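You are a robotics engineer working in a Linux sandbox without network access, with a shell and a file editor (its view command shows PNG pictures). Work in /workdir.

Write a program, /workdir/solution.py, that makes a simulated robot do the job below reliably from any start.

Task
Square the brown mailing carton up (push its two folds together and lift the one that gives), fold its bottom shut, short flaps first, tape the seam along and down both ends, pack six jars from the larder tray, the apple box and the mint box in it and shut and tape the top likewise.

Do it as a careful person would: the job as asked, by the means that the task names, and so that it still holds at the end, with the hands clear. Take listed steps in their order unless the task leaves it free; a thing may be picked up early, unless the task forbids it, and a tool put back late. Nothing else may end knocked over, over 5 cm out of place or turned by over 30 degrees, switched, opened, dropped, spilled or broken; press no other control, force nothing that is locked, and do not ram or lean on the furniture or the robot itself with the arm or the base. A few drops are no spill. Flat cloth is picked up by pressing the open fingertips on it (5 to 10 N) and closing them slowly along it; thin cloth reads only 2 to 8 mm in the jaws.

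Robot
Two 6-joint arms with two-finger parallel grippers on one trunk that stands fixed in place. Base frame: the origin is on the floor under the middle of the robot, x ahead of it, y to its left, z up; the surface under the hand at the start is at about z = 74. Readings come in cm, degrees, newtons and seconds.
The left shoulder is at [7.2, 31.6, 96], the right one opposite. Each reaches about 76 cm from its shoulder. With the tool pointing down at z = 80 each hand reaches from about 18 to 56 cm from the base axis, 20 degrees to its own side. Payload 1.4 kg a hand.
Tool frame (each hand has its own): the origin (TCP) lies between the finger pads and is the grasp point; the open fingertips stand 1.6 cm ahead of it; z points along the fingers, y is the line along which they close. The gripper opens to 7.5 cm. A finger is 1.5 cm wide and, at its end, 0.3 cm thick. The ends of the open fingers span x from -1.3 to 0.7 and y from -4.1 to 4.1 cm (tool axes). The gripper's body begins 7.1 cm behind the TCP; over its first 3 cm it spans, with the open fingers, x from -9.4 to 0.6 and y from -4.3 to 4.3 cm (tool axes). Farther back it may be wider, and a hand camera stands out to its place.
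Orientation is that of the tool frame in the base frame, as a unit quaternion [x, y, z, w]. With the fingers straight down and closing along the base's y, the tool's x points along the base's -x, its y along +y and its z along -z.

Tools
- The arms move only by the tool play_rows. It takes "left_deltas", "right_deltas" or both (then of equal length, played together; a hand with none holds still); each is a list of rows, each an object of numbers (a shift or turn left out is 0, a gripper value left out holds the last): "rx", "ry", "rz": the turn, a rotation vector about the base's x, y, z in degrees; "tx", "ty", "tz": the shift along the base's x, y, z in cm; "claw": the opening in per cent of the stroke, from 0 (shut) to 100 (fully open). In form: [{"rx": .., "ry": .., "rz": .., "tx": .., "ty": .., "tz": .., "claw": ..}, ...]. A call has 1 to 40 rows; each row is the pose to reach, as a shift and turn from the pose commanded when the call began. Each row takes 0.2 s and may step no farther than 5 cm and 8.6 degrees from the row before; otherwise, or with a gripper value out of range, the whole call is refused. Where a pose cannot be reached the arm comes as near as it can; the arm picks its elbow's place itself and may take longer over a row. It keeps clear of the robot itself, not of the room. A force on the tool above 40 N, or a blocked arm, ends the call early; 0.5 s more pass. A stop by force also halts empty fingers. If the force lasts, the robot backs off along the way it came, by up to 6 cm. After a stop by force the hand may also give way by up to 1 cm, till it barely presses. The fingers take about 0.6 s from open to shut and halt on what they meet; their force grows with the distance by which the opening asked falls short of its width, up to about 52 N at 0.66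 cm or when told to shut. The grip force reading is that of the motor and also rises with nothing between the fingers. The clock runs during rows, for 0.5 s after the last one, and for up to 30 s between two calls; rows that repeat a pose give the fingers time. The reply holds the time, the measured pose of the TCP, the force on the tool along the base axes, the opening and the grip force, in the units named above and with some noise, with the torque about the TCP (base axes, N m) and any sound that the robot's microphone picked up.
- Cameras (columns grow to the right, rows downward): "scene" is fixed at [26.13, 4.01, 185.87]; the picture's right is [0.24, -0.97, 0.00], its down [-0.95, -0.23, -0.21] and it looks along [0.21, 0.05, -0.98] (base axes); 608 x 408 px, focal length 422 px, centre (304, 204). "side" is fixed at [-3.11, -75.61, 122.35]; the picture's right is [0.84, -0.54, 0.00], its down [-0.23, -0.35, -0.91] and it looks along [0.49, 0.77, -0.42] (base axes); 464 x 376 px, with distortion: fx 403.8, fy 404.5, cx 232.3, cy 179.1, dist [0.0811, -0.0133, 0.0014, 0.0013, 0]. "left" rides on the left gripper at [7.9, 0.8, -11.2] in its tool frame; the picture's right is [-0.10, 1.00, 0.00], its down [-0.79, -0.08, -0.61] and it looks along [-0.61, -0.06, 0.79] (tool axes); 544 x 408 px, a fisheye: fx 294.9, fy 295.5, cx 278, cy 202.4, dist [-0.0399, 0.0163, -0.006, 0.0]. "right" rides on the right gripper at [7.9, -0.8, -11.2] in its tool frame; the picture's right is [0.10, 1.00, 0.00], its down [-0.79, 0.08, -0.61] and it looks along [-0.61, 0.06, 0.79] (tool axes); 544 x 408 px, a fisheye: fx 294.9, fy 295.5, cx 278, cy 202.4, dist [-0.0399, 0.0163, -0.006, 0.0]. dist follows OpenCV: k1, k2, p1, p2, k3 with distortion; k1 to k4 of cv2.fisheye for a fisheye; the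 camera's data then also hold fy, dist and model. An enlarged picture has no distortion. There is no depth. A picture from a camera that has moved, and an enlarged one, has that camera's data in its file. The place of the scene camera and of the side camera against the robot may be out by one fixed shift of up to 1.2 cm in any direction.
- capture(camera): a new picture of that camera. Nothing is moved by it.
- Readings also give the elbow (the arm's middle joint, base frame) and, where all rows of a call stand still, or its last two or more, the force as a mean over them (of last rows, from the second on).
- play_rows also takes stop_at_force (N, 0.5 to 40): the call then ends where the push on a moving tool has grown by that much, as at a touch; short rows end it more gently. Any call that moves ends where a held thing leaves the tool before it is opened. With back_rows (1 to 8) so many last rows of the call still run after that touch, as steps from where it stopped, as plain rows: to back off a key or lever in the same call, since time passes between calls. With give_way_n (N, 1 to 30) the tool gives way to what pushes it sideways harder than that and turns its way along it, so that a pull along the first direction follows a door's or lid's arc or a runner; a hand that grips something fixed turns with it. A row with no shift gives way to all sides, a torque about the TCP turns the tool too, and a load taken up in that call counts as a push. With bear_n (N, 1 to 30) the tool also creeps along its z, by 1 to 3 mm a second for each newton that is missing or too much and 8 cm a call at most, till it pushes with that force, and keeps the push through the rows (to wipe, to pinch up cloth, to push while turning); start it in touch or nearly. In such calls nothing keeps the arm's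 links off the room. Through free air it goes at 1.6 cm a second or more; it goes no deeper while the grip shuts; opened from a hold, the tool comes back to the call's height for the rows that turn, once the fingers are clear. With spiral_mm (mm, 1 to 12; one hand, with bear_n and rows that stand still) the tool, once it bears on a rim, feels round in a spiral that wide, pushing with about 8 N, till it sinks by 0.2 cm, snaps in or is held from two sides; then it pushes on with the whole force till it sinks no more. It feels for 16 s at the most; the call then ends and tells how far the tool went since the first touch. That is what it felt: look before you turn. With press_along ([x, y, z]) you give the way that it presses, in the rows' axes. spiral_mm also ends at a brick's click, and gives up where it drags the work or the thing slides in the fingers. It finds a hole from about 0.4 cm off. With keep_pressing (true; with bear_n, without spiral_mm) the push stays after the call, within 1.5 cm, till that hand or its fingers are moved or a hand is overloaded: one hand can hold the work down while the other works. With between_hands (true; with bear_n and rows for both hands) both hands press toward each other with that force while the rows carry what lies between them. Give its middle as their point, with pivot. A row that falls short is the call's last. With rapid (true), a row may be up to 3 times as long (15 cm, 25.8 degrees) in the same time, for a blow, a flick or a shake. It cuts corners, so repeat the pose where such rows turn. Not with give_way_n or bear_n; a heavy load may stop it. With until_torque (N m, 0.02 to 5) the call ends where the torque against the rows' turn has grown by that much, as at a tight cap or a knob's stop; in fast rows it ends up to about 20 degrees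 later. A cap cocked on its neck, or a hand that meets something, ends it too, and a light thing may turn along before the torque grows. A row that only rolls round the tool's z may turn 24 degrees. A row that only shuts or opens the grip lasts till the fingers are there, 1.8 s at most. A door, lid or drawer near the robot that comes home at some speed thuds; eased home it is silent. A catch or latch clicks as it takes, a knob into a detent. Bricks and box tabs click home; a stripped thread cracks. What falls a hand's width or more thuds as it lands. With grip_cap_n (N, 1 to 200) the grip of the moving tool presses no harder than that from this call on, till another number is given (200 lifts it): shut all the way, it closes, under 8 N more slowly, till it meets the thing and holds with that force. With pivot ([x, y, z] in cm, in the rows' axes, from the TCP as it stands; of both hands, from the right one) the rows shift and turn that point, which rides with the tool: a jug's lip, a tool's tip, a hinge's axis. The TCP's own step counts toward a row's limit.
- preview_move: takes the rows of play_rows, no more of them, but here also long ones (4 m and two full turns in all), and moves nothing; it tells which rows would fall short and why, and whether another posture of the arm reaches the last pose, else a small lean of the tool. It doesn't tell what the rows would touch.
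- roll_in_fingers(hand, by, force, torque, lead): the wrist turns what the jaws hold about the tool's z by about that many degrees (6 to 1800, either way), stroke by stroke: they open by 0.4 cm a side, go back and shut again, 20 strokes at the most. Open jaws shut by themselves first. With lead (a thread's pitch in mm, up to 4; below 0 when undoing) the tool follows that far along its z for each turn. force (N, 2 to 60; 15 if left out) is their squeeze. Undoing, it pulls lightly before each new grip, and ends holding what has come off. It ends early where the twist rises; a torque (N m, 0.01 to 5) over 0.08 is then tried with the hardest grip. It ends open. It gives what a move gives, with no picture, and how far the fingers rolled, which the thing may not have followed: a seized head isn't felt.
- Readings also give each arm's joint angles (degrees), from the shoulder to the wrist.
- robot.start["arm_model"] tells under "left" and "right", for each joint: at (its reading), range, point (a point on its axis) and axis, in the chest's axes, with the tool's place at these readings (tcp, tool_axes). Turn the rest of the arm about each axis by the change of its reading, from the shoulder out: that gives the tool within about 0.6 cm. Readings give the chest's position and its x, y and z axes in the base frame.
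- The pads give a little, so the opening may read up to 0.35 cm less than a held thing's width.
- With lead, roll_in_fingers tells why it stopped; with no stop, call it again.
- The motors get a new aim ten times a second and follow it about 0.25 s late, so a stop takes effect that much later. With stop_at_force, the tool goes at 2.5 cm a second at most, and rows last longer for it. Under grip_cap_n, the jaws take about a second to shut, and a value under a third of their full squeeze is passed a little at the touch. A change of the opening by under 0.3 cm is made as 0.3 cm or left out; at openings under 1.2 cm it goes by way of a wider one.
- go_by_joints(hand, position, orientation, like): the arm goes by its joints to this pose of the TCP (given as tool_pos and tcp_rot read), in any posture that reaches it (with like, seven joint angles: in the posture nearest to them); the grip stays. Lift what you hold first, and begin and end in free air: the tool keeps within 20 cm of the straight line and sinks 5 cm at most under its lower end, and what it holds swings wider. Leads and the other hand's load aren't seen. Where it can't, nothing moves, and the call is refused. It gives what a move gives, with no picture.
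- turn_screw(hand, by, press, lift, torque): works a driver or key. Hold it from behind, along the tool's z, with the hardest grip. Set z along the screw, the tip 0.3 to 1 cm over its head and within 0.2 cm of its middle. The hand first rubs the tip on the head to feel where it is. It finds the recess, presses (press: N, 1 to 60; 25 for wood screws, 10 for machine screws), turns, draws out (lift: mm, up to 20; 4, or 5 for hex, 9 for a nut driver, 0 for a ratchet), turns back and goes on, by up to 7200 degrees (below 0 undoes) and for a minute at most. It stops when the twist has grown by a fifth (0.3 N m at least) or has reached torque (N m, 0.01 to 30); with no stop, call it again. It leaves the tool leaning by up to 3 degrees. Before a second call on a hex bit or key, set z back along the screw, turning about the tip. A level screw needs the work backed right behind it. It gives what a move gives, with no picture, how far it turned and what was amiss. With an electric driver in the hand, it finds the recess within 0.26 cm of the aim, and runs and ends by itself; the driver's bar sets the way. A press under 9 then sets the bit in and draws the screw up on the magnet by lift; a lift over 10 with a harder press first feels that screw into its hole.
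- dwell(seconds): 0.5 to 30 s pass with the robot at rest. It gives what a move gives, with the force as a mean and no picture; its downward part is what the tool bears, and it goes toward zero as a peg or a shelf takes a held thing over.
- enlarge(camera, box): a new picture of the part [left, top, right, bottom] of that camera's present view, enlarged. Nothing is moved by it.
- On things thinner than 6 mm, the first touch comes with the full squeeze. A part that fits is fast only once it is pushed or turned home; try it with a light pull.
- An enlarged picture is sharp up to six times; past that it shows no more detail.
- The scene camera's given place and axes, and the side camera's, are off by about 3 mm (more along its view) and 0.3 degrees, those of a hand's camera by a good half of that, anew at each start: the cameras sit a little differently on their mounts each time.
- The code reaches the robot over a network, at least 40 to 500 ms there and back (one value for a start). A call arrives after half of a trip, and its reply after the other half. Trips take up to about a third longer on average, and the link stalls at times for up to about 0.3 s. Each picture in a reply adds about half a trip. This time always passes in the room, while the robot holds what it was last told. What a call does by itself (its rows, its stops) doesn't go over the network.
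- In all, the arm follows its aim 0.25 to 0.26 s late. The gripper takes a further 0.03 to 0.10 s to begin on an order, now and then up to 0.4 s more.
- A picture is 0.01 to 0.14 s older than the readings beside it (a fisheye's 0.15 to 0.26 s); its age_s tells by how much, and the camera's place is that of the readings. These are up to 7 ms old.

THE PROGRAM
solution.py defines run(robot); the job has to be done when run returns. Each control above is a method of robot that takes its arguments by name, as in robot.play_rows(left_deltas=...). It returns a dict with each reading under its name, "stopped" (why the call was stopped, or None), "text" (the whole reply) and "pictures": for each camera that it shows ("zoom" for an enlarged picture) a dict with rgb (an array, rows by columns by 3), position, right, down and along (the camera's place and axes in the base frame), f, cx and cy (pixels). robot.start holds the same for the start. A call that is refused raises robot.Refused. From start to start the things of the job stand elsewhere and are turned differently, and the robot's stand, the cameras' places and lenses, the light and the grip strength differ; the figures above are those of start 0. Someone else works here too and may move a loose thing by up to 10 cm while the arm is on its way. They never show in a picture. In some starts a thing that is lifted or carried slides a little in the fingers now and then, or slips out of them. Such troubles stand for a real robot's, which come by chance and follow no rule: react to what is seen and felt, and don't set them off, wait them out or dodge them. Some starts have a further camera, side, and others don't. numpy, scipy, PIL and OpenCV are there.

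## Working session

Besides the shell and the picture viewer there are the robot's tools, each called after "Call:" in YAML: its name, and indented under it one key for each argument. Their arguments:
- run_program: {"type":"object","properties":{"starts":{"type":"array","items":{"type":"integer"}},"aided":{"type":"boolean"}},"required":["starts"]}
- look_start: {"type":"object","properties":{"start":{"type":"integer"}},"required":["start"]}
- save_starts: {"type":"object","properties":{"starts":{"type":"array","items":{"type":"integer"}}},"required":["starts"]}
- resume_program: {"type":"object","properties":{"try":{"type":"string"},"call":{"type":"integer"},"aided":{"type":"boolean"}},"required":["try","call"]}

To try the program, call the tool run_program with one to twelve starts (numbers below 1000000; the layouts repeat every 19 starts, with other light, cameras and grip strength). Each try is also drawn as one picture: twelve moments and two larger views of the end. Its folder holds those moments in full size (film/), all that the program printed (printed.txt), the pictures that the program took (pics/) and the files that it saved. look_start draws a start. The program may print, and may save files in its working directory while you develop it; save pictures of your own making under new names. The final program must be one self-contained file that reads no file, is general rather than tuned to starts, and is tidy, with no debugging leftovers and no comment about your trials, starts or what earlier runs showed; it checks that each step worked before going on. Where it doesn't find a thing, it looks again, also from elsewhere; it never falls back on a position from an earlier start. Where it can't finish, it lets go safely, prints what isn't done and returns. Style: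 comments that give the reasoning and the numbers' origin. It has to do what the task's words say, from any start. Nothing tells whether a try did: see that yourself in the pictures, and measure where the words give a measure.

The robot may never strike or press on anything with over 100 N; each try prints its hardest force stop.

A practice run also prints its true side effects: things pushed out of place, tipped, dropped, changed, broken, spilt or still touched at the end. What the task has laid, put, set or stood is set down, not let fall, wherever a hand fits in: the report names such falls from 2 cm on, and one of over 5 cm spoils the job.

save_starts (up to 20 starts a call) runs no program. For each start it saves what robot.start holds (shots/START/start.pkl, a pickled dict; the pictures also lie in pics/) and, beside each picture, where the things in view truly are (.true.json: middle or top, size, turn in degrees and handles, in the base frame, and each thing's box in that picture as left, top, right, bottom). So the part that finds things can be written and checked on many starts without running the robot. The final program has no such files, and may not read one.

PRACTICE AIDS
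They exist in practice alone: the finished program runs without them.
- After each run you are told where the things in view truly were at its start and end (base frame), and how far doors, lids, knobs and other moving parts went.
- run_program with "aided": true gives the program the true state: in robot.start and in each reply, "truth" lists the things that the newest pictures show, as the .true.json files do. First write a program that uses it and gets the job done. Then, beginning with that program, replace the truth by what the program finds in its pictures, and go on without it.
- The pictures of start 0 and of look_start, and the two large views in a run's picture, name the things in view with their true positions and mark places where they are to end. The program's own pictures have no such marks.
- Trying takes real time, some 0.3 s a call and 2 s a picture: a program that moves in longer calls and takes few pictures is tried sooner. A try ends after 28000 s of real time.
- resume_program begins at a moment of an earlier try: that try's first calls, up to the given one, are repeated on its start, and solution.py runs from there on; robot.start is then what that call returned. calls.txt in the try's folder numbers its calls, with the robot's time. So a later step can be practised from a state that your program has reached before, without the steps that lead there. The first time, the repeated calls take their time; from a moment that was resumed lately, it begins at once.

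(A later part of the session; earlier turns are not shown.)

Call:
run_program:
  starts: [306,309,310,314,322,313,319,315,304,312,305,321]
  aided: true

```text
start 306: the program ran to its end; ended at 1369 s after 729 calls; force stops 1, the hardest at 40 N; side effects: none; picture: runs/108_start306/film.png
truly, at the start (base frame, cm): brown mailing carton middle [42.4, 0.3, 74.2], turned -110.0 degrees; jar middle [57.4, 30.7, 77.7], turned -90.0 degrees; brown mailing carton inside top [38.4, 1.7, 81.8], turned -110.0 degrees; jar middle [57.4, 22.3, 77.7], turned -81.0 degrees; jar middle [49.5, 30.7, 77.7], turned -81.0 degrees; jar middle [49.5, 22.3, 77.7], turned -99.0 degrees; jar middle [41.6, 30.7, 77.7], turned -99.0 degrees; jar middle [41.6, 22.3, 77.7], turned -90.0 degrees; apple box middle [43.8, -51.7, 77.6], turned -102.0 degrees; mint box middle [56.1, -49.3, 77.6], turned -58.0 degrees; brown mailing carton back bottom flap middle [29.1, -10.8, 75.1], turned to 0.0 degrees (shut 90.0, open 0.0); brown mailing carton right bottom flap middle [28.2, -14.2, 74.4], turned to -0.0 degrees (shut 90.0, open 0.0); brown mailing carton back wall middle [37.2, -13.8, 75.1], turned to 178.0 degrees (shut 90.0, open 0.0); brown mailing carton right wall middle [35.9, -17.1, 74.4], turned to 2.0 degrees (shut 90.0, open 0.0); brown mailing carton front bottom flap middle [34.3, 3.3, 74.2], turned to 0.0 degrees (shut 90.0, open 0.0); brown mailing carton left bottom flap middle [35.9, 6.4, 74.8], turned to 0.0 degrees (shut 90.0, open 0.0)
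truly, at the end (base frame, cm): brown mailing carton middle [46.2, 2.6, 79.0], turned -50.0 degrees; jar middle [33.9, -2.3, 78.0], turned -50.0 degrees; brown mailing carton inside top [40.3, -2.3, 74.8], turned -50.0 degrees; jar middle [34.8, 3.7, 78.0], turned -152.0 degrees; jar middle [41.0, 3.4, 78.0], turned -100.0 degrees; jar middle [40.1, -1.9, 77.6], turned -142.0 degrees; jar middle [45.2, -0.4, 77.8], turned -117.0 degrees; jar middle [37.9, -6.4, 77.8], turned 83.0 degrees; apple box middle [46.1, -5.8, 78.3], turned -31.0 degrees; mint box middle [42.6, -9.9, 78.3], turned 82.0 degrees; larder tray middle [49.5, 26.5, 74.7], turned -90.0 degrees; red tape gun middle [53.0, -31.7, 76.9], turned 16.0 degrees; brown mailing carton back wall middle [34.8, -7.8, 79.0], turned to 92.5 degrees (shut 90.0, open 0.0); brown mailing carton back top flap middle [37.7, -5.3, 83.8], turned to 90.3 degrees (shut 90.0, open 0.0); brown mailing carton right top flap middle [45.1, -8.3, 83.4], turned to 90.0 degrees (shut 90.0, open 0.0); brown mailing carton left wall middle [33.3, 6.0, 79.0], turned to 87.5 degrees (shut 90.0, open 0.0)
truly, parts that move: brown mailing carton back bottom flap turns from 90 (shut) to 0 (open) degrees: 0 at the start, -11.2 to 90.3 on the way, 90 at the end; brown mailing carton right bottom flap turns from 90 (shut) to 0 (open) degrees: -0 at the start, -0 to 108.5 on the way, 89.7 at the end; brown mailing carton back wall turns from 90 (shut) to 0 (open) degrees: 178 at the start, 45 to 178 on the way, 92.5 at the end; brown mailing carton right wall turns from 90 (shut) to 0 (open) degrees: 2 at the start, 2 to 135 on the way, 87.5 at the end; brown mailing carton front bottom flap turns from 90 (shut) to 0 (open) degrees: 0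 at the start, -1.4 to 90.3 on the way, 90 at the end; brown mailing carton left bottom flap turns from 90 (shut) to 0 (open) degrees: 0 at the start, 0 to 100.7 on the way, 89.7 at the end; brown mailing carton right top flap turns from 90 (shut) to 0 (open) degrees: -0 at the start, -3.1 to 100.5 on the way, 90 at the end; brown mailing carton back top flap turns from 90 (shut) to 0 (open) degrees: 0 at the start, -2.4 to 90.3 on the way, 90.3 at the end
DONE up to 18

start 309: the program ran to its end; ended at 1229 s after 579 calls; force stops 0; side effects: none; picture: runs/108_start309/film.png
truly, at the start (base frame, cm): jar middle [62.4, 45.7, 77.7], turned -90.0 degrees; brown mailing carton inside top [45.4, 19.0, 81.8], turned -90.0 degrees; jar middle [54.5, 45.7, 77.7], turned -81.0 degrees; jar middle [46.6, 45.7, 77.7], turned -99.0 degrees; jar middle [54.5, 37.3, 77.7], turned -99.0 degrees; jar middle [46.6, 37.3, 77.7], turned -90.0 degrees; jar middle [62.4, 37.3, 77.7], turned -81.0 degrees; apple box middle [47.6, -33.5, 77.6], turned -109.0 degrees; mint box middle [61.1, -35.3, 77.6], turned -93.0 degrees; brown mailing carton back bottom flap middle [40.9, 4.0, 75.1], turned to 0.0 degrees (shut 90.0, open 0.0); brown mailing carton right bottom flap middle [41.3, 0.5, 74.4], turned to -0.0 degrees (shut 90.0, open 0.0); brown mailing carton back wall middle [49.6, 4.0, 75.1], turned to 178.0 degrees (shut 90.0, open 0.0); brown mailing carton right wall middle [49.6, 0.5, 74.4], turned to 2.0 degrees (shut 90.0, open 0.0); brown mailing carton front bottom flap middle [41.0, 19.0, 74.2], turned to 0.0 degrees (shut 90.0, open 0.0); brown mailing carton left bottom flap middle [41.4, 22.5, 74.8], turned to 0.0 degrees (shut 90.0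, open 0.0); brown mailing carton right top flap middle [57.8, 0.5, 74.4], turned to -0.0 degrees (shut 90.0, open 0.0)
truly, at the end (base frame, cm): brown mailing carton middle [36.6, -12.0, 86.4], turned -41.0 degrees; jar middle [62.4, 45.7, 77.7], turned -90.0 degrees; brown mailing carton inside top [41.6, -6.2, 90.6], turned -41.0 degrees; jar middle [54.5, 45.7, 77.7], turned -81.0 degrees; jar middle [46.6, 45.7, 77.7], turned -99.0 degrees; jar middle [54.5, 37.3, 77.7], turned -99.0 degrees; jar middle [46.6, 37.3, 77.7], turned -90.0 degrees; jar middle [62.4, 37.3, 77.7], turned -81.0 degrees; apple box middle [37.2, -37.6, 77.6], turned 92.0 degrees; mint box middle [74.9, -31.8, 75.7], turned -113.0 degrees; brown mailing carton front bottom flap middle [38.6, -9.7, 93.5], turned to 52.9 degrees (shut 90.0, open 0.0); brown mailing carton right bottom flap middle [47.5, -11.0, 90.9], turned to 88.7 degrees (shut 90.0, open 0.0); brown mailing carton front top flap middle [36.7, -11.9, 77.8], turned to 1.2 degrees (shut 90.0, open 0.0); larder tray middle [54.5, 41.5, 74.7], turned -90.0 degrees; brown mailing carton right wall middle [50.3, -13.6, 86.4], turned to 87.7 degrees (shut 90.0, open 0.0); brown mailing carton left bottom flap middle [36.2, -1.6, 90.9], turned to 88.7 degrees (shut 90.0, open 0.0)
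truly, parts that move: brown mailing carton back bottom flap turns from 90 (shut) to 0 (open) degrees: 0 at the start, -12.4 to 90.3 on the way, 52.9 at the end; brown mailing carton right bottom flap turns from 90 (shut) to 0 (open) degrees: -0 at the start, -0 to 111.6 on the way, 88.7 at the end; brown mailing carton back wall turns from 90 (shut) to 0 (open) degrees: 178 at the start, 45 to 178 on the way, 92.3 at the end; brown mailing carton right wall turns from 90 (shut) to 0 (open) degrees: 2 at the start, 2 to 135 on the way, 87.7 at the end; brown mailing carton front bottom flap turns from 90 (shut) to 0 (open) degrees: 0 at the start, -1.4 to 90.3 on the way, 52.9 at the end; brown mailing carton left bottom flap turns from 90 (shut) to 0 (open) degrees: 0 at the start, 0 to 108 on the way, 88.7 at the end; brown mailing carton right top flap turns from 90 (shut) to 0 (open) degrees: -0 at the start, -0 to 1.4 on the way, 1.3 at the end; brown mailing carton left wall turns from 90 (shut) to 0 (open) degrees: 2 at the start, 2 to 101.9 on the way, 87.7 at the end
FAILED 6 tape the bottom cannot find the tape gun

start 310: the program ran to its end; ended at 1569 s after 900 calls; force stops 0; side effects: none; picture: runs/108_start310/film.png
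truly, at the start (base frame, cm): brown mailing carton middle [42.8, -9.6, 74.2], turned -96.0 degrees; jar middle [49.5, 25.7, 77.7], turned -81.0 degrees; brown mailing carton inside top [38.6, -9.1, 81.9], turned -96.0 degrees; jar middle [49.5, 17.3, 77.7], turned -99.0 degrees; jar middle [57.4, 17.3, 77.7], turned -81.0 degrees; jar middle [41.6, 17.3, 77.7], turned -90.0 degrees; jar middle [41.6, 25.7, 77.7], turned -99.0 degrees; jar middle [57.4, 25.7, 77.7], turned -90.0 degrees; apple box middle [43.9, -52.3, 77.6], turned -83.0 degrees; mint box middle [55.2, -54.7, 77.6], turned -69.0 degrees; brown mailing carton back bottom flap middle [32.6, -23.5, 75.1], turned to 0.0 degrees (shut 90.0, open 0.0); brown mailing carton front bottom flap middle [34.2, -8.6, 74.2], turned to 0.0 degrees (shut 90.0, open 0.0); brown mailing carton left bottom flap middle [35.0, -5.2, 74.9], turned to 0.0 degrees (shut 90.0, open 0.0); brown mailing carton right bottom flap middle [32.6, -27.1, 74.4], turned to -0.0 degrees (shut 90.0, open 0.0); brown mailing carton back wall middle [41.1, -24.5, 75.1], turned to 178.0 degrees (shut 90.0, open 0.0); brown mailing carton left wall middle [43.2, -6.1, 74.9], turned to 2.0 degrees (shut 90.0, open 0.0)
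truly, at the end (base frame, cm): brown mailing carton middle [33.8, -11.4, 86.4], turned -54.0 degrees; jar middle [49.5, 25.7, 77.7], turned -81.0 degrees; brown mailing carton inside top [40.0, -6.9, 90.6], turned -54.0 degrees; jar middle [49.5, 17.3, 77.7], turned -99.0 degrees; jar middle [57.4, 17.3, 77.7], turned -81.0 degrees; jar middle [41.6, 17.3, 77.7], turned -90.0 degrees; jar middle [41.6, 25.7, 77.7], turned -99.0 degrees; jar middle [57.4, 25.7, 77.7], turned -90.0 degrees; apple box middle [49.0, -50.7, 77.6], turned -103.0 degrees; mint box middle [55.2, -54.7, 77.6], turned -69.0 degrees; brown mailing carton front bottom flap middle [36.3, -9.6, 93.5], turned to 52.6 degrees (shut 90.0, open 0.0); brown mailing carton right bottom flap middle [44.6, -13.0, 90.9], turned to 88.6 degrees (shut 90.0, open 0.0); brown mailing carton right wall middle [46.7, -16.2, 86.4], turned to 88.0 degrees (shut 90.0, open 0.0); larder tray middle [49.5, 21.5, 74.7], turned -90.0 degrees; brown mailing carton front top flap middle [33.8, -11.3, 77.8], turned to 0.7 degrees (shut 90.0, open 0.0); brown mailing carton right top flap middle [46.6, -16.1, 78.2], turned to 1.5 degrees (shut 90.0, open 0.0)
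truly, parts that move: brown mailing carton back bottom flap turns from 90 (shut) to 0 (open) degrees: 0 at the start, -11.7 to 90.3 on the way, 52.6 at the end; brown mailing carton front bottom flap turns from 90 (shut) to 0 (open) degrees: 0 at the start, -1.4 to 90.3 on the way, 52.6 at the end; brown mailing carton left bottom flap turns from 90 (shut) to 0 (open) degrees: 0 at the start, 0 to 99.2 on the way, 88.6 at the end; brown mailing carton right bottom flap turns from 90 (shut) to 0 (open) degrees: -0 at the start, -0 to 107.3 on the way, 88.6 at the end; brown mailing carton back wall turns from 90 (shut) to 0 (open) degrees: 178 at the start, 45 to 178 on the way, 92 at the end; brown mailing carton left wall turns from 90 (shut) to 0 (open) degrees: 2 at the start, 2 to 101.1 on the way, 88 at the end; brown mailing carton right wall turns from 90 (shut) to 0 (open) degrees: 2 at the start, 2 to 135 on the way, 88 at the end; brown mailing carton right top flap turns from 90 (shut) to 0 (open) degrees: -0 at the start, -0 to 1.5 on the way, 1.5 at the end
FAILED 6 tape the bottom cannot get hold of the tape gun

start 314: the program ran to its end; ended at 1186 s after 610 calls; force stops 0; side effects: none; picture: runs/108_start314/film.png
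truly, at the start (base frame, cm): brown mailing carton middle [37.1, 5.1, 74.2], turned -98.0 degrees; jar middle [36.6, 27.3, 77.7], turned -90.0 degrees; brown mailing carton inside top [32.9, 5.7, 81.8], turned -98.0 degrees; jar middle [52.4, 35.7, 77.7], turned -90.0 degrees; jar middle [36.6, 35.7, 77.7], turned -99.0 degrees; jar middle [52.4, 27.3, 77.7], turned -81.0 degrees; jar middle [44.5, 35.7, 77.7], turned -81.0 degrees; jar middle [44.5, 27.3, 77.7], turned -99.0 degrees; apple box middle [38.1, -44.0, 77.6], turned -94.0 degrees; mint box middle [54.6, -44.8, 77.6], turned -81.0 degrees; brown mailing carton back bottom flap middle [26.4, -8.5, 75.1], turned to 0.0 degrees (shut 90.0, open 0.0); brown mailing carton back wall middle [34.9, -9.7, 75.1], turned to 178.0 degrees (shut 90.0, open 0.0); brown mailing carton front bottom flap middle [28.5, 6.3, 74.2], turned to 0.0 degrees (shut 90.0, open 0.0); brown mailing carton left bottom flap middle [29.4, 9.8, 74.8], turned to 0.0 degrees (shut 90.0, open 0.0); brown mailing carton left wall middle [37.6, 8.6, 74.8], turned to 2.0 degrees (shut 90.0, open 0.0); brown mailing carton back top flap middle [43.5, -10.9, 75.1], turned to 0.0 degrees (shut 90.0, open 0.0)
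truly, at the end (base frame, cm): brown mailing carton middle [46.8, 4.6, 79.0], turned -38.0 degrees; jar middle [35.8, -2.1, 78.0], turned -30.0 degrees; brown mailing carton inside top [42.1, -1.5, 74.8], turned -38.0 degrees; jar middle [35.1, 2.8, 78.0], turned -147.0 degrees; jar middle [41.3, 4.6, 78.0], turned -180.0 degrees; jar middle [41.7, -1.0, 77.6], turned -113.0 degrees; jar middle [46.2, 1.3, 77.8], turned -157.0 degrees; jar middle [40.4, -5.8, 77.6], turned 35.0 degrees; apple box middle [49.6, -4.2, 78.3], turned -35.0 degrees; mint box middle [45.2, -8.9, 78.3], turned -89.0 degrees; larder tray middle [44.5, 31.5, 74.7], turned -90.0 degrees; red tape gun middle [48.3, -27.5, 76.9], turned -12.0 degrees; brown mailing carton back wall middle [37.9, -7.9, 79.0], turned to 92.5 degrees (shut 90.0, open 0.0); brown mailing carton back top flap middle [40.2, -4.9, 83.8], turned to 90.3 degrees (shut 90.0, open 0.0); brown mailing carton left wall middle [33.5, 5.2, 79.0], turned to 87.5 degrees (shut 90.0, open 0.0); brown mailing carton left top flap middle [36.6, 3.0, 83.4], turned to 90.0 degrees (shut 90.0, open 0.0)
truly, parts that move: brown mailing carton back bottom flap turns from 90 (shut) to 0 (open) degrees: 0 at the start, -12.4 to 90.3 on the way, 90 at the end; brown mailing carton back wall turns from 90 (shut) to 0 (open) degrees: 178 at the start, 45 to 178 on the way, 92.5 at the end; brown mailing carton front bottom flap turns from 90 (shut) to 0 (open) degrees: 0 at the start, -1.5 to 90.3 on the way, 90 at the end; brown mailing carton left bottom flap turns from 90 (shut) to 0 (open) degrees: 0 at the start, 0 to 102.9 on the way, 89.7 at the end; brown mailing carton left wall turns from 90 (shut) to 0 (open) degrees: 2 at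 the start, 2 to 102.1 on the way, 87.5 at the end; brown mailing carton back top flap turns from 90 (shut) to 0 (open) degrees: 0 at the start, -1.4 to 90.3 on the way, 90.3 at the end; brown mailing carton right top flap turns from 90 (shut) to 0 (open) degrees: -0 at the start, -0 to 100.7 on the way, 90 at the end; brown mailing carton right wall turns from 90 (shut) to 0 (open) degrees: 2 at the start, 2 to 135 on the way, 87.5 at the end
DONE up to 18

start 322: the program ran to its end; ended at 1417 s after 755 calls; force stops 0; side effects: none; picture: runs/108_start322/film.png
truly, at the start (base frame, cm): brown mailing carton middle [39.3, 6.5, 74.2], turned -72.0 degrees; jar middle [36.6, 27.3, 77.7], turned -90.0 degrees; brown mailing carton inside top [35.3, 5.2, 81.8], turned -72.0 degrees; jar middle [36.6, 35.7, 77.7], turned -99.0 degrees; jar middle [52.4, 35.7, 77.7], turned -90.0 degrees; jar middle [44.5, 35.7, 77.7], turned -81.0 degrees; jar middle [44.5, 27.3, 77.7], turned -99.0 degrees; jar middle [52.4, 27.3, 77.7], turned -81.0 degrees; apple box middle [37.7, -44.4, 77.6], turned -100.0 degrees; mint box middle [50.7, -44.4, 77.6], turned -99.0 degrees; brown mailing carton back bottom flap middle [35.7, -10.5, 75.1], turned to 0.0 degrees (shut 90.0, open 0.0); brown mailing carton front bottom flap middle [31.1, 3.8, 74.2], turned to 0.0 degrees (shut 90.0, open 0.0); brown mailing carton left bottom flap middle [30.4, 7.3, 74.8], turned to 0.0 degrees (shut 90.0, open 0.0); brown mailing carton right bottom flap middle [37.2, -13.7, 74.4], turned to -0.0 degrees (shut 90.0, open 0.0); brown mailing carton back wall middle [43.9, -7.8, 75.1], turned to 178.0 degrees (shut 90.0, open 0.0); brown mailing carton left wall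 middle [38.2, 9.8, 74.8], turned to 2.0 degrees (shut 90.0, open 0.0)
truly, at the end (base frame, cm): brown mailing carton middle [45.2, 2.9, 79.0], turned -49.0 degrees; jar middle [33.2, -1.4, 78.0], turned -40.0 degrees; brown mailing carton inside top [39.4, -2.2, 74.8], turned -49.0 degrees; jar middle [33.5, 3.6, 78.0], turned -158.0 degrees; jar middle [39.6, 4.0, 78.0], turned 164.0 degrees; jar middle [38.8, -1.3, 77.6], turned -125.0 degrees; jar middle [43.7, -0.3, 77.8], turned -174.0 degrees; jar middle [36.8, -5.9, 77.8], turned -1.0 degrees; apple box middle [46.6, -6.3, 78.3], turned -45.0 degrees; mint box middle [41.4, -10.2, 78.3], turned -99.0 degrees; larder tray middle [44.5, 31.5, 74.7], turned -90.0 degrees; red tape gun middle [46.9, -26.4, 76.9], turned 19.0 degrees; brown mailing carton back wall middle [33.7, -7.4, 79.0], turned to 91.0 degrees (shut 90.0, open 0.0); brown mailing carton back top flap middle [36.6, -4.9, 83.8], turned to 90.3 degrees (shut 90.0, open 0.0); brown mailing carton right top flap middle [44.2, -7.9, 83.4], turned to 90.0 degrees (shut 90.0, open 0.0); brown mailing carton left wall middle [32.1, 6.2, 79.0], turned to 89.0 degrees (shut 90.0, open 0.0)
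truly, parts that move: brown mailing carton back bottom flap turns from 90 (shut) to 0 (open) degrees: 0 at the start, -10.9 to 90.3 on the way, 90 at the end; brown mailing carton front bottom flap turns from 90 (shut) to 0 (open) degrees: 0 at the start, 0 to 90.3 on the way, 90 at the end; brown mailing carton left bottom flap turns from 90 (shut) to 0 (open) degrees: 0 at the start, 0 to 98.1 on the way, 89.7 at the end; brown mailing carton right bottom flap turns from 90 (shut) to 0 (open) degrees: -0 at the start, -0 to 106 on the way, 89.7 at the end; brown mailing carton back wall turns from 90 (shut) to 0 (open) degrees: 178 at the start, 45 to 178 on the way, 91 at the end; brown mailing carton left wall turns from 90 (shut) to 0 (open) degrees: 2 at the start, 2 to 98 on the way, 89 at the end; brown mailing carton left top flap turns from 90 (shut) to 0 (open) degrees: 0 at the start, -1.3 to 98.2 on the way, 90 at the end; brown mailing carton right wall turns from 90 (shut) to 0 (open) degrees: 2 at the start, 2 to 135 on the way, 89 at the end
DONE up to 18

start 313: the program ran to its end; ended at 704 s after 278 calls; force stops 0; side effects: none; picture: runs/108_start313/film.png
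truly, at the start (base frame, cm): brown mailing carton middle [52.1, 8.1, 74.2], turned -113.0 degrees; jar middle [59.5, 35.7, 77.7], turned -81.0 degrees; brown mailing carton inside top [48.2, 9.7, 81.8], turned -113.0 degrees; jar middle [67.4, 27.3, 77.7], turned -81.0 degrees; jar middle [67.4, 35.7, 77.7], turned -90.0 degrees; jar middle [51.6, 27.3, 77.7], turned -90.0 degrees; jar middle [51.6, 35.7, 77.7], turned -99.0 degrees; jar middle [59.5, 27.3, 77.7], turned -99.0 degrees; apple box middle [52.4, -44.8, 77.6], turned -84.0 degrees; mint box middle [67.8, -44.9, 77.6], turned -117.0 degrees; brown mailing carton right bottom flap middle [37.3, -5.8, 74.4], turned to -0.0 degrees (shut 90.0, open 0.0); brown mailing carton back bottom flap middle [38.3, -2.4, 75.1], turned to 0.0 degrees (shut 90.0, open 0.0); brown mailing carton back wall middle [46.3, -5.7, 75.1], turned to 178.0 degrees (shut 90.0, open 0.0); brown mailing carton front bottom flap middle [44.1, 11.4, 74.2], turned to 0.0 degrees (shut 90.0, open 0.0); brown mailing carton back top flap middle [54.2, -9.1, 75.1], turned to 0.0 degrees (shut 90.0, open 0.0); brown mailing carton left bottom flap middle [45.8, 14.5, 74.8], turned to 0.0 degrees (shut 90.0, open 0.0)
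truly, at the end (base frame, cm): brown mailing carton middle [38.3, -16.4, 86.4], turned -46.0 degrees; jar middle [59.5, 35.7, 77.7], turned -81.0 degrees; brown mailing carton inside top [43.9, -11.1, 90.6], turned -46.0 degrees; jar middle [67.4, 27.3, 77.7], turned -81.0 degrees; jar middle [67.4, 35.7, 77.7], turned -90.0 degrees; jar middle [51.6, 27.3, 77.7], turned -90.0 degrees; jar middle [51.6, 35.7, 77.7], turned -99.0 degrees; jar middle [59.5, 27.3, 77.7], turned -99.0 degrees; apple box middle [52.4, -44.8, 77.6], turned -84.0 degrees; mint box middle [68.4, -45.8, 77.6], turned -111.0 degrees; brown mailing carton front bottom flap middle [40.6, -14.3, 93.5], turned to 52.9 degrees (shut 90.0, open 0.0); brown mailing carton right bottom flap middle [49.3, -16.6, 90.9], turned to 88.7 degrees (shut 90.0, open 0.0); brown mailing carton front top flap middle [38.4, -16.3, 77.8], turned to 1.2 degrees (shut 90.0, open 0.0); brown mailing carton right wall middle [51.8, -19.4, 86.4], turned to 87.6 degrees (shut 90.0, open 0.0); brown mailing carton left bottom flap middle [38.9, -6.1, 90.9], turned to 88.7 degrees (shut 90.0, open 0.0); brown mailing carton right top flap middle [51.8, -19.4, 78.2], turned to 1.4 degrees (shut 90.0, open 0.0)
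truly, parts that move: brown mailing carton right bottom flap turns from 90 (shut) to 0 (open) degrees: -0 at the start, -0 to 110.9 on the way, 88.7 at the end; brown mailing carton back bottom flap turns from 90 (shut) to 0 (open) degrees: 0 at the start, -11.1 to 90.4 on the way, 52.9 at the end; brown mailing carton back wall turns from 90 (shut) to 0 (open) degrees: 178 at the start, 45 to 178 on the way, 92.4 at the end; brown mailing carton front bottom flap turns from 90 (shut) to 0 (open) degrees: 0 at the start, -1.4 to 90.3 on the way, 52.9 at the end; brown mailing carton back top flap turns from 90 (shut) to 0 (open) degrees: 0 at the start, 0 to 2 on the way, 2 at the end; brown mailing carton left bottom flap turns from 90 (shut) to 0 (open) degrees: 0 at the start, 0 to 104.6 on the way, 88.7 at the end; brown mailing carton left wall turns from 90 (shut) to 0 (open) degrees: 2 at the start, 2 to 135 on the way, 87.6 at the end; brown mailing carton right top flap turns from 90 (shut) to 0 (open) degrees: -0 at the start, -0 to 1.4 on the way, 1.4 at the end
FAILED 6 tape the bottom the tape gun is out of reach

start 319: the program ran to its end; ended at 2235 s after 1220 calls; force stops 5, the hardest at 60 N; side effects: none; picture: runs/108_start319/film.png
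truly, at the start (base frame, cm): brown mailing carton middle [43.5, 17.1, 74.2], turned -88.0 degrees; jar middle [49.5, 37.3, 77.7], turned -99.0 degrees; brown mailing carton inside top [39.2, 17.0, 81.8], turned -88.0 degrees; jar middle [57.4, 45.7, 77.7], turned -90.0 degrees; jar middle [41.6, 37.3, 77.7], turned -90.0 degrees; jar middle [49.5, 45.7, 77.7], turned -81.0 degrees; jar middle [41.6, 45.7, 77.7], turned -99.0 degrees; jar middle [57.4, 37.3, 77.7], turned -81.0 degrees; apple box middle [47.4, -34.6, 77.6], turned -64.0 degrees; mint box middle [56.5, -35.3, 77.6], turned -87.0 degrees; brown mailing carton back bottom flap middle [35.2, 1.9, 75.1], turned to 0.0 degrees (shut 90.0, open 0.0); brown mailing carton back wall middle [43.9, 2.2, 75.1], turned to 178.0 degrees (shut 90.0, open 0.0); brown mailing carton left bottom flap middle [35.1, 20.4, 74.8], turned to 0.0 degrees (shut 90.0, open 0.0); brown mailing carton front bottom flap middle [34.8, 16.9, 74.2], turned to 0.0 degrees (shut 90.0, open 0.0); brown mailing carton left wall middle [43.4, 20.7, 74.8], turned to 2.0 degrees (shut 90.0, open 0.0); brown mailing carton back top flap middle [52.5, 2.4, 75.1], turned to 0.0 degrees (shut 90.0, open 0.0)
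truly, at the end (base frame, cm): brown mailing carton middle [34.7, -9.9, 86.4], turned -44.0 degrees; jar middle [49.5, 37.3, 77.7], turned -99.0 degrees; brown mailing carton inside top [40.0, -4.3, 90.6], turned -44.0 degrees; jar middle [57.4, 45.7, 77.7], turned -90.0 degrees; jar middle [41.6, 37.3, 77.7], turned -90.0 degrees; jar middle [49.5, 45.7, 77.7], turned -81.0 degrees; jar middle [41.6, 45.7, 77.7], turned -99.0 degrees; jar middle [57.4, 37.3, 77.7], turned -81.0 degrees; apple box middle [57.3, -25.1, 75.7], turned 35.0 degrees; mint box middle [57.9, -34.4, 77.6], turned -106.0 degrees; larder tray middle [49.5, 41.5, 74.7], turned -90.0 degrees; brown mailing carton front bottom flap middle [36.8, -7.7, 93.5], turned to 52.5 degrees (shut 90.0, open 0.0); brown mailing carton right bottom flap middle [45.6, -9.5, 90.9], turned to 88.7 degrees (shut 90.0, open 0.0); brown mailing carton right wall middle [48.3, -12.2, 86.4], turned to 87.8 degrees (shut 90.0, open 0.0); brown mailing carton front top flap middle [34.7, -9.8, 77.8], turned to 0.8 degrees (shut 90.0, open 0.0); brown mailing carton left wall middle [32.1, 3.2, 86.4], turned to 87.8 degrees (shut 90.0, open 0.0)
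truly, parts that move: brown mailing carton back bottom flap turns from 90 (shut) to 0 (open) degrees: 0 at the start, -11.6 to 90.3 on the way, 52.8 at the end; brown mailing carton back wall turns from 90 (shut) to 0 (open) degrees: 178 at the start, 45 to 178 on the way, 92.3 at the end; brown mailing carton left bottom flap turns from 90 (shut) to 0 (open) degrees: 0 at the start, 0 to 99.2 on the way, 88.6 at the end; brown mailing carton front bottom flap turns from 90 (shut) to 0 (open) degrees: 0 at the start, -0.6 to 90.3 on the way, 52.5 at the end; brown mailing carton left wall turns from 90 (shut) to 0 (open) degrees: 2 at the start, 2 to 101.6 on the way, 87.8 at the end; brown mailing carton back top flap turns from 90 (shut) to 0 (open) degrees: 0 at the start, 0 to 1.7 on the way, 1.5 at the end; brown mailing carton left top flap turns from 90 (shut) to 0 (open) degrees: 0 at the start, 0 to 1.3 on the way, 1.2 at the end; brown mailing carton front top flap turns from 90 (shut) to 0 (open) degrees: 0 at the start, 0 to 1.8 on the way, 0.8 at the end
FAILED 6 tape the bottom an arm ran into something

start 315: the program ran to its end; ended at 1373 s after 693 calls; force stops 0; side effects: none; picture: runs/108_start315/film.png
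truly, at the start (base frame, cm): brown mailing carton middle [38.7, 4.3, 74.2], turned -87.0 degrees; jar middle [52.4, 22.3, 77.7], turned -81.0 degrees; brown mailing carton inside top [34.5, 4.1, 81.8], turned -87.0 degrees; jar middle [36.6, 22.3, 77.7], turned -90.0 degrees; jar middle [52.4, 30.7, 77.7], turned -90.0 degrees; jar middle [44.5, 30.7, 77.7], turned -81.0 degrees; jar middle [36.6, 30.7, 77.7], turned -99.0 degrees; jar middle [44.5, 22.3, 77.7], turned -99.0 degrees; apple box middle [40.7, -49.7, 77.6], turned -75.0 degrees; mint box middle [50.8, -50.4, 77.6], turned -96.0 degrees; brown mailing carton back bottom flap middle [30.8, -11.1, 75.1], turned to 0.0 degrees (shut 90.0, open 0.0); brown mailing carton right bottom flap middle [31.4, -14.6, 74.4], turned to -0.0 degrees (shut 90.0, open 0.0); brown mailing carton back wall middle [39.5, -10.7, 75.1], turned to 178.0 degrees (shut 90.0, open 0.0); brown mailing carton front bottom flap middle [30.0, 3.8, 74.2], turned to 0.0 degrees (shut 90.0, open 0.0); brown mailing carton right wall middle [39.6, -14.2, 74.4], turned to 2.0 degrees (shut 90.0, open 0.0); brown mailing carton left bottom flap middle [30.3, 7.4, 74.8], turned to 0.0 degrees (shut 90.0, open 0.0)
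truly, at the end (base frame, cm): brown mailing carton middle [44.8, 5.6, 79.0], turned -42.0 degrees; jar middle [33.3, -0.5, 78.0], turned -33.0 degrees; brown mailing carton inside top [39.7, -0.1, 74.8], turned -42.0 degrees; jar middle [33.2, 5.0, 78.0], turned -152.0 degrees; jar middle [39.7, 6.1, 78.0], turned 145.0 degrees; jar middle [39.2, 0.5, 77.6], turned -116.0 degrees; jar middle [44.2, 2.4, 77.8], turned 72.0 degrees; jar middle [37.8, -4.3, 77.8], turned 38.0 degrees; apple box middle [47.5, -3.1, 78.3], turned 141.0 degrees; mint box middle [42.6, -7.6, 78.3], turned -93.0 degrees; red tape gun middle [45.7, -33.5, 76.9], turned -8.0 degrees; larder tray middle [44.5, 26.5, 74.7], turned -90.0 degrees; brown mailing carton left wall middle [31.5, 7.3, 79.0], turned to 89.1 degrees (shut 90.0, open 0.0); brown mailing carton left top flap middle [34.3, 4.8, 83.4], turned to 90.0 degrees (shut 90.0, open 0.0); brown mailing carton back wall middle [34.7, -5.9, 79.0], turned to 90.9 degrees (shut 90.0, open 0.0); brown mailing carton back top flap middle [37.3, -3.1, 83.8], turned to 90.3 degrees (shut 90.0, open 0.0)
truly, parts that move: brown mailing carton back bottom flap turns from 90 (shut) to 0 (open) degrees: 0 at the start, -11.5 to 90.3 on the way, 90 at the end; brown mailing carton right bottom flap turns from 90 (shut) to 0 (open) degrees: -0 at the start, -0 to 106.9 on the way, 89.7 at the end; brown mailing carton back wall turns from 90 (shut) to 0 (open) degrees: 178 at the start, 45 to 178 on the way, 90.9 at the end; brown mailing carton front bottom flap turns from 90 (shut) to 0 (open) degrees: 0 at the start, -0.3 to 90.3 on the way, 90 at the end; brown mailing carton right wall turns from 90 (shut) to 0 (open) degrees: 2 at the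 start, 2 to 135 on the way, 89.1 at the end; brown mailing carton left bottom flap turns from 90 (shut) to 0 (open) degrees: 0 at the start, 0 to 101.5 on the way, 89.7 at the end; brown mailing carton right top flap turns from 90 (shut) to 0 (open) degrees: -0 at the start, -0 to 100.7 on the way, 90 at the end; brown mailing carton back top flap turns from 90 (shut) to 0 (open) degrees: 0 at the start, -1.4 to 90.3 on the way, 90.3 at the end
DONE up to 18

start 304: the program ran to its end; ended at 1196 s after 870 calls; force stops 0; side effects: none; picture: runs/108_start304/film.png
truly, at the start (base frame, cm): brown mailing carton middle [41.0, 13.6, 74.2], turned -87.0 degrees; jar middle [36.6, 40.7, 77.7], turned -99.0 degrees; brown mailing carton inside top [36.8, 13.4, 81.8], turned -87.0 degrees; jar middle [44.5, 32.3, 77.7], turned -99.0 degrees; jar middle [52.4, 40.7, 77.7], turned -90.0 degrees; jar middle [44.5, 40.7, 77.7], turned -81.0 degrees; jar middle [52.4, 32.3, 77.7], turned -81.0 degrees; jar middle [36.6, 32.3, 77.7], turned -90.0 degrees; apple box middle [39.9, -38.1, 77.6], turned -88.0 degrees; mint box middle [54.3, -39.4, 77.6], turned -67.0 degrees; brown mailing carton back bottom flap middle [33.2, -1.8, 75.1], turned to 0.0 degrees (shut 90.0, open 0.0); brown mailing carton right bottom flap middle [33.7, -5.3, 74.4], turned to -0.0 degrees (shut 90.0, open 0.0); brown mailing carton back wall middle [41.8, -1.3, 75.1], turned to 178.0 degrees (shut 90.0, open 0.0); brown mailing carton front bottom flap middle [32.4, 13.2, 74.2], turned to 0.0 degrees (shut 90.0, open 0.0); brown mailing carton right wall middle [42.0, -4.9, 74.4], turned to 2.0 degrees (shut 90.0, open 0.0); brown mailing carton left bottom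 flap middle [32.6, 16.7, 74.8], turned to 0.0 degrees (shut 90.0, open 0.0)
truly, at the end (base frame, cm): brown mailing carton middle [37.3, -10.3, 86.4], turned -46.0 degrees; jar middle [36.6, 40.7, 77.7], turned -99.0 degrees; brown mailing carton inside top [42.8, -5.0, 90.6], turned -46.0 degrees; jar middle [44.5, 32.3, 77.7], turned -99.0 degrees; jar middle [52.4, 40.7, 77.7], turned -90.0 degrees; jar middle [44.5, 40.7, 77.7], turned -81.0 degrees; jar middle [52.4, 32.3, 77.7], turned -81.0 degrees; jar middle [36.6, 32.3, 77.7], turned -90.0 degrees; apple box middle [39.9, -38.1, 77.6], turned -88.0 degrees; mint box middle [53.0, -40.2, 77.6], turned -70.0 degrees; red tape gun middle [31.3, -47.3, 82.7], turned -92.0 degrees; larder tray middle [44.5, 36.5, 74.7], turned -90.0 degrees; brown mailing carton front bottom flap middle [39.5, -8.2, 93.5], turned to 52.8 degrees (shut 90.0, open 0.0); brown mailing carton right bottom flap middle [48.3, -10.4, 90.9], turned to 88.7 degrees (shut 90.0, open 0.0); brown mailing carton right wall middle [50.8, -13.2, 86.4], turned to 87.7 degrees (shut 90.0, open 0.0); brown mailing carton front top flap middle [37.4, -10.3, 77.8], turned to 1.5 degrees (shut 90.0, open 0.0)
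truly, parts that move: brown mailing carton back bottom flap turns from 90 (shut) to 0 (open) degrees: 0 at the start, -12.7 to 90.4 on the way, 52.9 at the end; brown mailing carton right bottom flap turns from 90 (shut) to 0 (open) degrees: -0 at the start, -0 to 111.5 on the way, 88.7 at the end; brown mailing carton back wall turns from 90 (shut) to 0 (open) degrees: 178 at the start, 45 to 178 on the way, 92.3 at the end; brown mailing carton front bottom flap turns from 90 (shut) to 0 (open) degrees: 0 at the start, -1.5 to 90.3 on the way, 52.8 at the end; brown mailing carton right wall turns from 90 (shut) to 0 (open) degrees: 2 at the start, 2 to 135 on the way, 87.7 at the end; brown mailing carton left bottom flap turns from 90 (shut) to 0 (open) degrees: 0 at the start, 0 to 108.1 on the way, 88.7 at the end; brown mailing carton left wall turns from 90 (shut) to 0 (open) degrees: 2 at the start, 2 to 103.8 on the way, 87.7 at the end; brown mailing carton left top flap turns from 90 (shut) to 0 (open) degrees: 0 at the start, 0 to 1.5 on the way, 1.3 at the end
FAILED 6 tape the bottom cannot get hold of the tape gun

start 312: the program ran to its end; ended at 708 s after 562 calls; force stops 0; side effects: none; picture: runs/108_start312/film.png
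truly, at the start (base frame, cm): brown mailing carton middle [35.2, 3.1, 74.2], turned -93.0 degrees; jar middle [31.6, 30.7, 77.7], turned -99.0 degrees; brown mailing carton inside top [31.0, 3.3, 81.8], turned -93.0 degrees; jar middle [39.5, 22.3, 77.7], turned -99.0 degrees; jar middle [47.4, 30.7, 77.7], turned -90.0 degrees; jar middle [31.6, 22.3, 77.7], turned -90.0 degrees; jar middle [39.5, 30.7, 77.7], turned -81.0 degrees; jar middle [47.4, 22.3, 77.7], turned -81.0 degrees; apple box middle [36.4, -50.4, 77.6], turned -95.0 degrees; mint box middle [47.8, -47.3, 77.6], turned -88.0 degrees; larder tray middle [39.5, 26.5, 74.7], turned -90.0 degrees; brown mailing carton back bottom flap middle [25.7, -11.4, 75.1], turned to 0.0 degrees (shut 90.0, open 0.0); brown mailing carton back wall middle [34.3, -11.9, 75.1], turned to 178.0 degrees (shut 90.0, open 0.0); brown mailing carton front bottom flap middle [26.5, 3.6, 74.2], turned to 0.0 degrees (shut 90.0, open 0.0); brown mailing carton left wall middle [35.4, 6.6, 74.8], turned to 2.0 degrees (shut 90.0, open 0.0); brown mailing carton left bottom flap middle [27.1, 7.1, 74.8], turned to 0.0 degrees (shut 90.0, open 0.0)
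truly, at the end (base frame, cm): brown mailing carton middle [35.2, 3.1, 74.2], turned -93.0 degrees; jar middle [31.6, 30.7, 77.7], turned -99.0 degrees; brown mailing carton inside top [31.0, 3.3, 81.8], turned -93.0 degrees; jar middle [39.5, 22.3, 77.7], turned -99.0 degrees; jar middle [47.4, 30.7, 77.7], turned -90.0 degrees; jar middle [31.6, 22.3, 77.7], turned -90.0 degrees; jar middle [39.5, 30.7, 77.7], turned -81.0 degrees; jar middle [47.4, 22.3, 77.7], turned -81.0 degrees; apple box middle [36.4, -50.4, 77.6], turned -95.0 degrees; mint box middle [47.8, -47.3, 77.6], turned -88.0 degrees; red tape gun middle [40.7, -29.5, 76.9], turned -3.0 degrees; larder tray middle [39.5, 26.5, 74.7], turned -90.0 degrees; brown mailing carton right bottom flap middle [25.8, -14.9, 74.4], turned to -0.0 degrees (shut 90.0, open 0.0); brown mailing carton right wall middle [34.1, -15.4, 74.4], turned to 2.0 degrees (shut 90.0, open 0.0); brown mailing carton right top flap middle [42.3, -15.9, 74.4], turned to -0.0 degrees (shut 90.0, open 0.0); brown mailing carton back bottom flap middle [25.7, -11.4, 75.1], turned to 0.0 degrees (shut 90.0, open 0.0)
truly, parts that move: brown mailing carton back bottom flap turns from 90 (shut) to 0 (open) degrees: 0 at the start, 0 to 0 on the way, 0 at the end; brown mailing carton back wall turns from 90 (shut) to 0 (open) degrees: 178 at the start, 178 to 178 on the way, 178 at the end; brown mailing carton front bottom flap turns from 90 (shut) to 0 (open) degrees: 0 at the start, 0 to 0 on the way, 0 at the end; brown mailing carton left wall turns from 90 (shut) to 0 (open) degrees: 2 at the start, 2 to 2 on the way, 2 at the end; brown mailing carton left bottom flap turns from 90 (shut) to 0 (open) degrees: 0 at the start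, 0 to 0 on the way, 0 at the end; brown mailing carton back top flap turns from 90 (shut) to 0 (open) degrees: 0 at the start, 0 to 0 on the way, 0 at the end; brown mailing carton right top flap turns from 90 (shut) to 0 (open) degrees: -0 at the start, -0 to -0 on the way, -0 at the end; brown mailing carton right wall turns from 90 (shut) to 0 (open) degrees: 2 at the start, 2 to 2 on the way, 2 at the end
FAILED 0 look the bench over the scene camera does not show the bench as the hand cameras see it

start 305: the program ran to its end; ended at 1380 s after 715 calls; force stops 0; side effects: none; picture: runs/108_start305/film.png
truly, at the start (base frame, cm): brown mailing carton middle [49.0, -10.9, 74.2], turned -113.0 degrees; jar middle [46.6, 17.3, 77.7], turned -90.0 degrees; brown mailing carton inside top [45.1, -9.3, 81.9], turned -113.0 degrees; jar middle [62.4, 17.3, 77.7], turned -81.0 degrees; jar middle [62.4, 25.7, 77.7], turned -90.0 degrees; jar middle [46.6, 25.7, 77.7], turned -99.0 degrees; jar middle [54.5, 25.7, 77.7], turned -81.0 degrees; jar middle [54.5, 17.3, 77.7], turned -99.0 degrees; apple box middle [48.6, -54.3, 77.6], turned -89.0 degrees; mint box middle [64.2, -55.4, 77.6], turned -102.0 degrees; brown mailing carton back bottom flap middle [35.2, -21.4, 75.1], turned to 0.0 degrees (shut 90.0, open 0.0); brown mailing carton front bottom flap middle [41.0, -7.6, 74.2], turned to 0.0 degrees (shut 90.0, open 0.0); brown mailing carton right bottom flap middle [34.2, -24.8, 74.4], turned to -0.0 degrees (shut 90.0, open 0.0); brown mailing carton left bottom flap middle [42.7, -4.5, 74.9], turned to 0.0 degrees (shut 90.0, open 0.0); brown mailing carton back wall middle [43.2, -24.8, 75.1], turned to 178.0 degrees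 (shut 90.0, open 0.0); brown mailing carton right wall middle [41.8, -28.0, 74.4], turned to 2.0 degrees (shut 90.0, open 0.0)
truly, at the end (base frame, cm): brown mailing carton middle [44.5, 4.3, 79.0], turned -47.0 degrees; jar middle [32.8, -1.2, 78.0], turned -37.0 degrees; brown mailing carton inside top [39.0, -1.0, 74.8], turned -47.0 degrees; jar middle [33.3, 4.6, 78.0], turned -156.0 degrees; jar middle [39.4, 4.9, 78.0], turned 80.0 degrees; jar middle [38.4, -0.6, 77.6], turned 164.0 degrees; jar middle [43.5, 0.8, 77.8], turned 114.0 degrees; jar middle [36.8, -5.4, 77.8], turned -44.0 degrees; apple box middle [46.5, -5.1, 78.3], turned -43.0 degrees; mint box middle [41.2, -8.9, 78.3], turned -97.0 degrees; red tape gun middle [56.6, -36.8, 76.9], turned -2.0 degrees; brown mailing carton left wall middle [31.5, 6.9, 79.0], turned to 87.6 degrees (shut 90.0, open 0.0); brown mailing carton back wall middle [33.8, -6.7, 79.0], turned to 92.4 degrees (shut 90.0, open 0.0); brown mailing carton left top flap middle [34.2, 4.2, 83.4], turned to 90.0 degrees (shut 90.0, open 0.0); brown mailing carton back top flap middle [36.6, -4.1, 83.8], turned to 90.3 degrees (shut 90.0, open 0.0); brown mailing carton right top flap middle [44.1, -6.7, 83.4], turned to 90.0 degrees (shut 90.0, open 0.0)
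truly, parts that move: brown mailing carton back bottom flap turns from 90 (shut) to 0 (open) degrees: 0 at the start, -11.2 to 90.3 on the way, 90 at the end; brown mailing carton front bottom flap turns from 90 (shut) to 0 (open) degrees: 0 at the start, -1.2 to 90.3 on the way, 90.1 at the end; brown mailing carton right bottom flap turns from 90 (shut) to 0 (open) degrees: -0 at the start, -0 to 106.8 on the way, 89.7 at the end; brown mailing carton left bottom flap turns from 90 (shut) to 0 (open) degrees: 0 at the start, 0 to 100.4 on the way, 89.7 at the end; brown mailing carton back wall turns from 90 (shut) to 0 (open) degrees: 178 at the start, 45 to 178 on the way, 92.4 at the end; brown mailing carton right wall turns from 90 (shut) to 0 (open) degrees: 2 at the start, 2 to 135 on the way, 87.6 at the end; brown mailing carton back top flap turns from 90 (shut) to 0 (open) degrees: 0.3 at the start, -1.5 to 90.3 on the way, 90.3 at the end; brown mailing carton front top flap turns from 90 (shut) to 0 (open) degrees: 0 at the start, -11.3 to 90.3 on the way, 90.3 at the end
DONE up to 18

start 321: the program ran to its end; ended at 417 s after 202 calls; force stops 0; side effects: none; picture: runs/108_start321/film.png
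truly, at the start (base frame, cm): brown mailing carton middle [41.9, 4.4, 74.2], turned -64.0 degrees; jar middle [49.5, 27.3, 77.7], turned -99.0 degrees; brown mailing carton inside top [38.1, 2.5, 81.8], turned -64.0 degrees; jar middle [41.6, 35.7, 77.7], turned -99.0 degrees; jar middle [49.5, 35.7, 77.7], turned -81.0 degrees; jar middle [57.4, 35.7, 77.7], turned -90.0 degrees; jar middle [57.4, 27.3, 77.7], turned -81.0 degrees; jar middle [41.6, 27.3, 77.7], turned -90.0 degrees; apple box middle [46.9, -43.6, 77.6], turned -105.0 degrees; mint box middle [56.9, -42.1, 77.6], turned -77.0 degrees; brown mailing carton front bottom flap middle [34.2, 0.5, 74.2], turned to 0.0 degrees (shut 90.0, open 0.0); brown mailing carton left bottom flap middle [33.0, 3.9, 74.8], turned to 0.0 degrees (shut 90.0, open 0.0); brown mailing carton back bottom flap middle [40.8, -12.9, 75.1], turned to 0.0 degrees (shut 90.0, open 0.0); brown mailing carton left wall middle [40.4, 7.5, 74.8], turned to 2.0 degrees (shut 90.0, open 0.0); brown mailing carton right bottom flap middle [42.7, -15.9, 74.4], turned to -0.0 degrees (shut 90.0, open 0.0); brown mailing carton back wall middle [48.6, -9.1, 75.1], turned to 178.0 degrees (shut 90.0, open 0.0)
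truly, at the end (base frame, cm): brown mailing carton middle [34.4, -9.1, 86.4], turned -37.0 degrees; jar middle [49.5, 27.3, 77.7], turned -99.0 degrees; brown mailing carton inside top [39.0, -3.1, 90.6], turned -37.0 degrees; jar middle [41.6, 35.7, 77.7], turned -99.0 degrees; jar middle [49.5, 35.7, 77.7], turned -81.0 degrees; jar middle [57.4, 35.7, 77.7], turned -90.0 degrees; jar middle [57.4, 27.3, 77.7], turned -81.0 degrees; jar middle [41.6, 27.3, 77.7], turned -90.0 degrees; apple box middle [46.9, -43.6, 77.6], turned -105.0 degrees; mint box middle [56.9, -42.1, 77.6], turned -77.0 degrees; brown mailing carton front bottom flap middle [36.2, -6.7, 93.5], turned to 52.4 degrees (shut 90.0, open 0.0); larder tray middle [49.5, 31.5, 74.7], turned -90.0 degrees; brown mailing carton right bottom flap middle [45.0, -7.6, 91.0], turned to 87.8 degrees (shut 90.0, open 0.0); brown mailing carton front top flap middle [34.4, -9.2, 77.8], turned to -0.1 degrees (shut 90.0, open 0.0); brown mailing carton right wall middle [48.0, -9.9, 86.4], turned to 89.0 degrees (shut 90.0, open 0.0); brown mailing carton left wall middle [30.3, 3.7, 86.4], turned to 89.0 degrees (shut 90.0, open 0.0)
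truly, parts that move: brown mailing carton front bottom flap turns from 90 (shut) to 0 (open) degrees: 0 at the start, -1.5 to 90.3 on the way, 52.4 at the end; brown mailing carton left bottom flap turns from 90 (shut) to 0 (open) degrees: 0 at the start, 0 to 109.3 on the way, 87.8 at the end; brown mailing carton back bottom flap turns from 90 (shut) to 0 (open) degrees: 0 at the start, -13.2 to 90.4 on the way, 52.4 at the end; brown mailing carton left wall turns from 90 (shut) to 0 (open) degrees: 2 at the start, 2 to 103.8 on the way, 89 at the end; brown mailing carton right bottom flap turns from 90 (shut) to 0 (open) degrees: -0 at the start, -0 to 109.7 on the way, 87.8 at the end; brown mailing carton back wall turns from 90 (shut) to 0 (open) degrees: 178 at the start, 45 to 178 on the way, 91 at the end; brown mailing carton right wall turns from 90 (shut) to 0 (open) degrees: 2 at the start, 2 to 135 on the way, 89 at the end; brown mailing carton left top flap turns from 90 (shut) to 0 (open) degrees: 0 at the start, 0 to 3.4 on the way, 1.3 at the end
FAILED 6 tape the bottom the tape gun is out of reach
```

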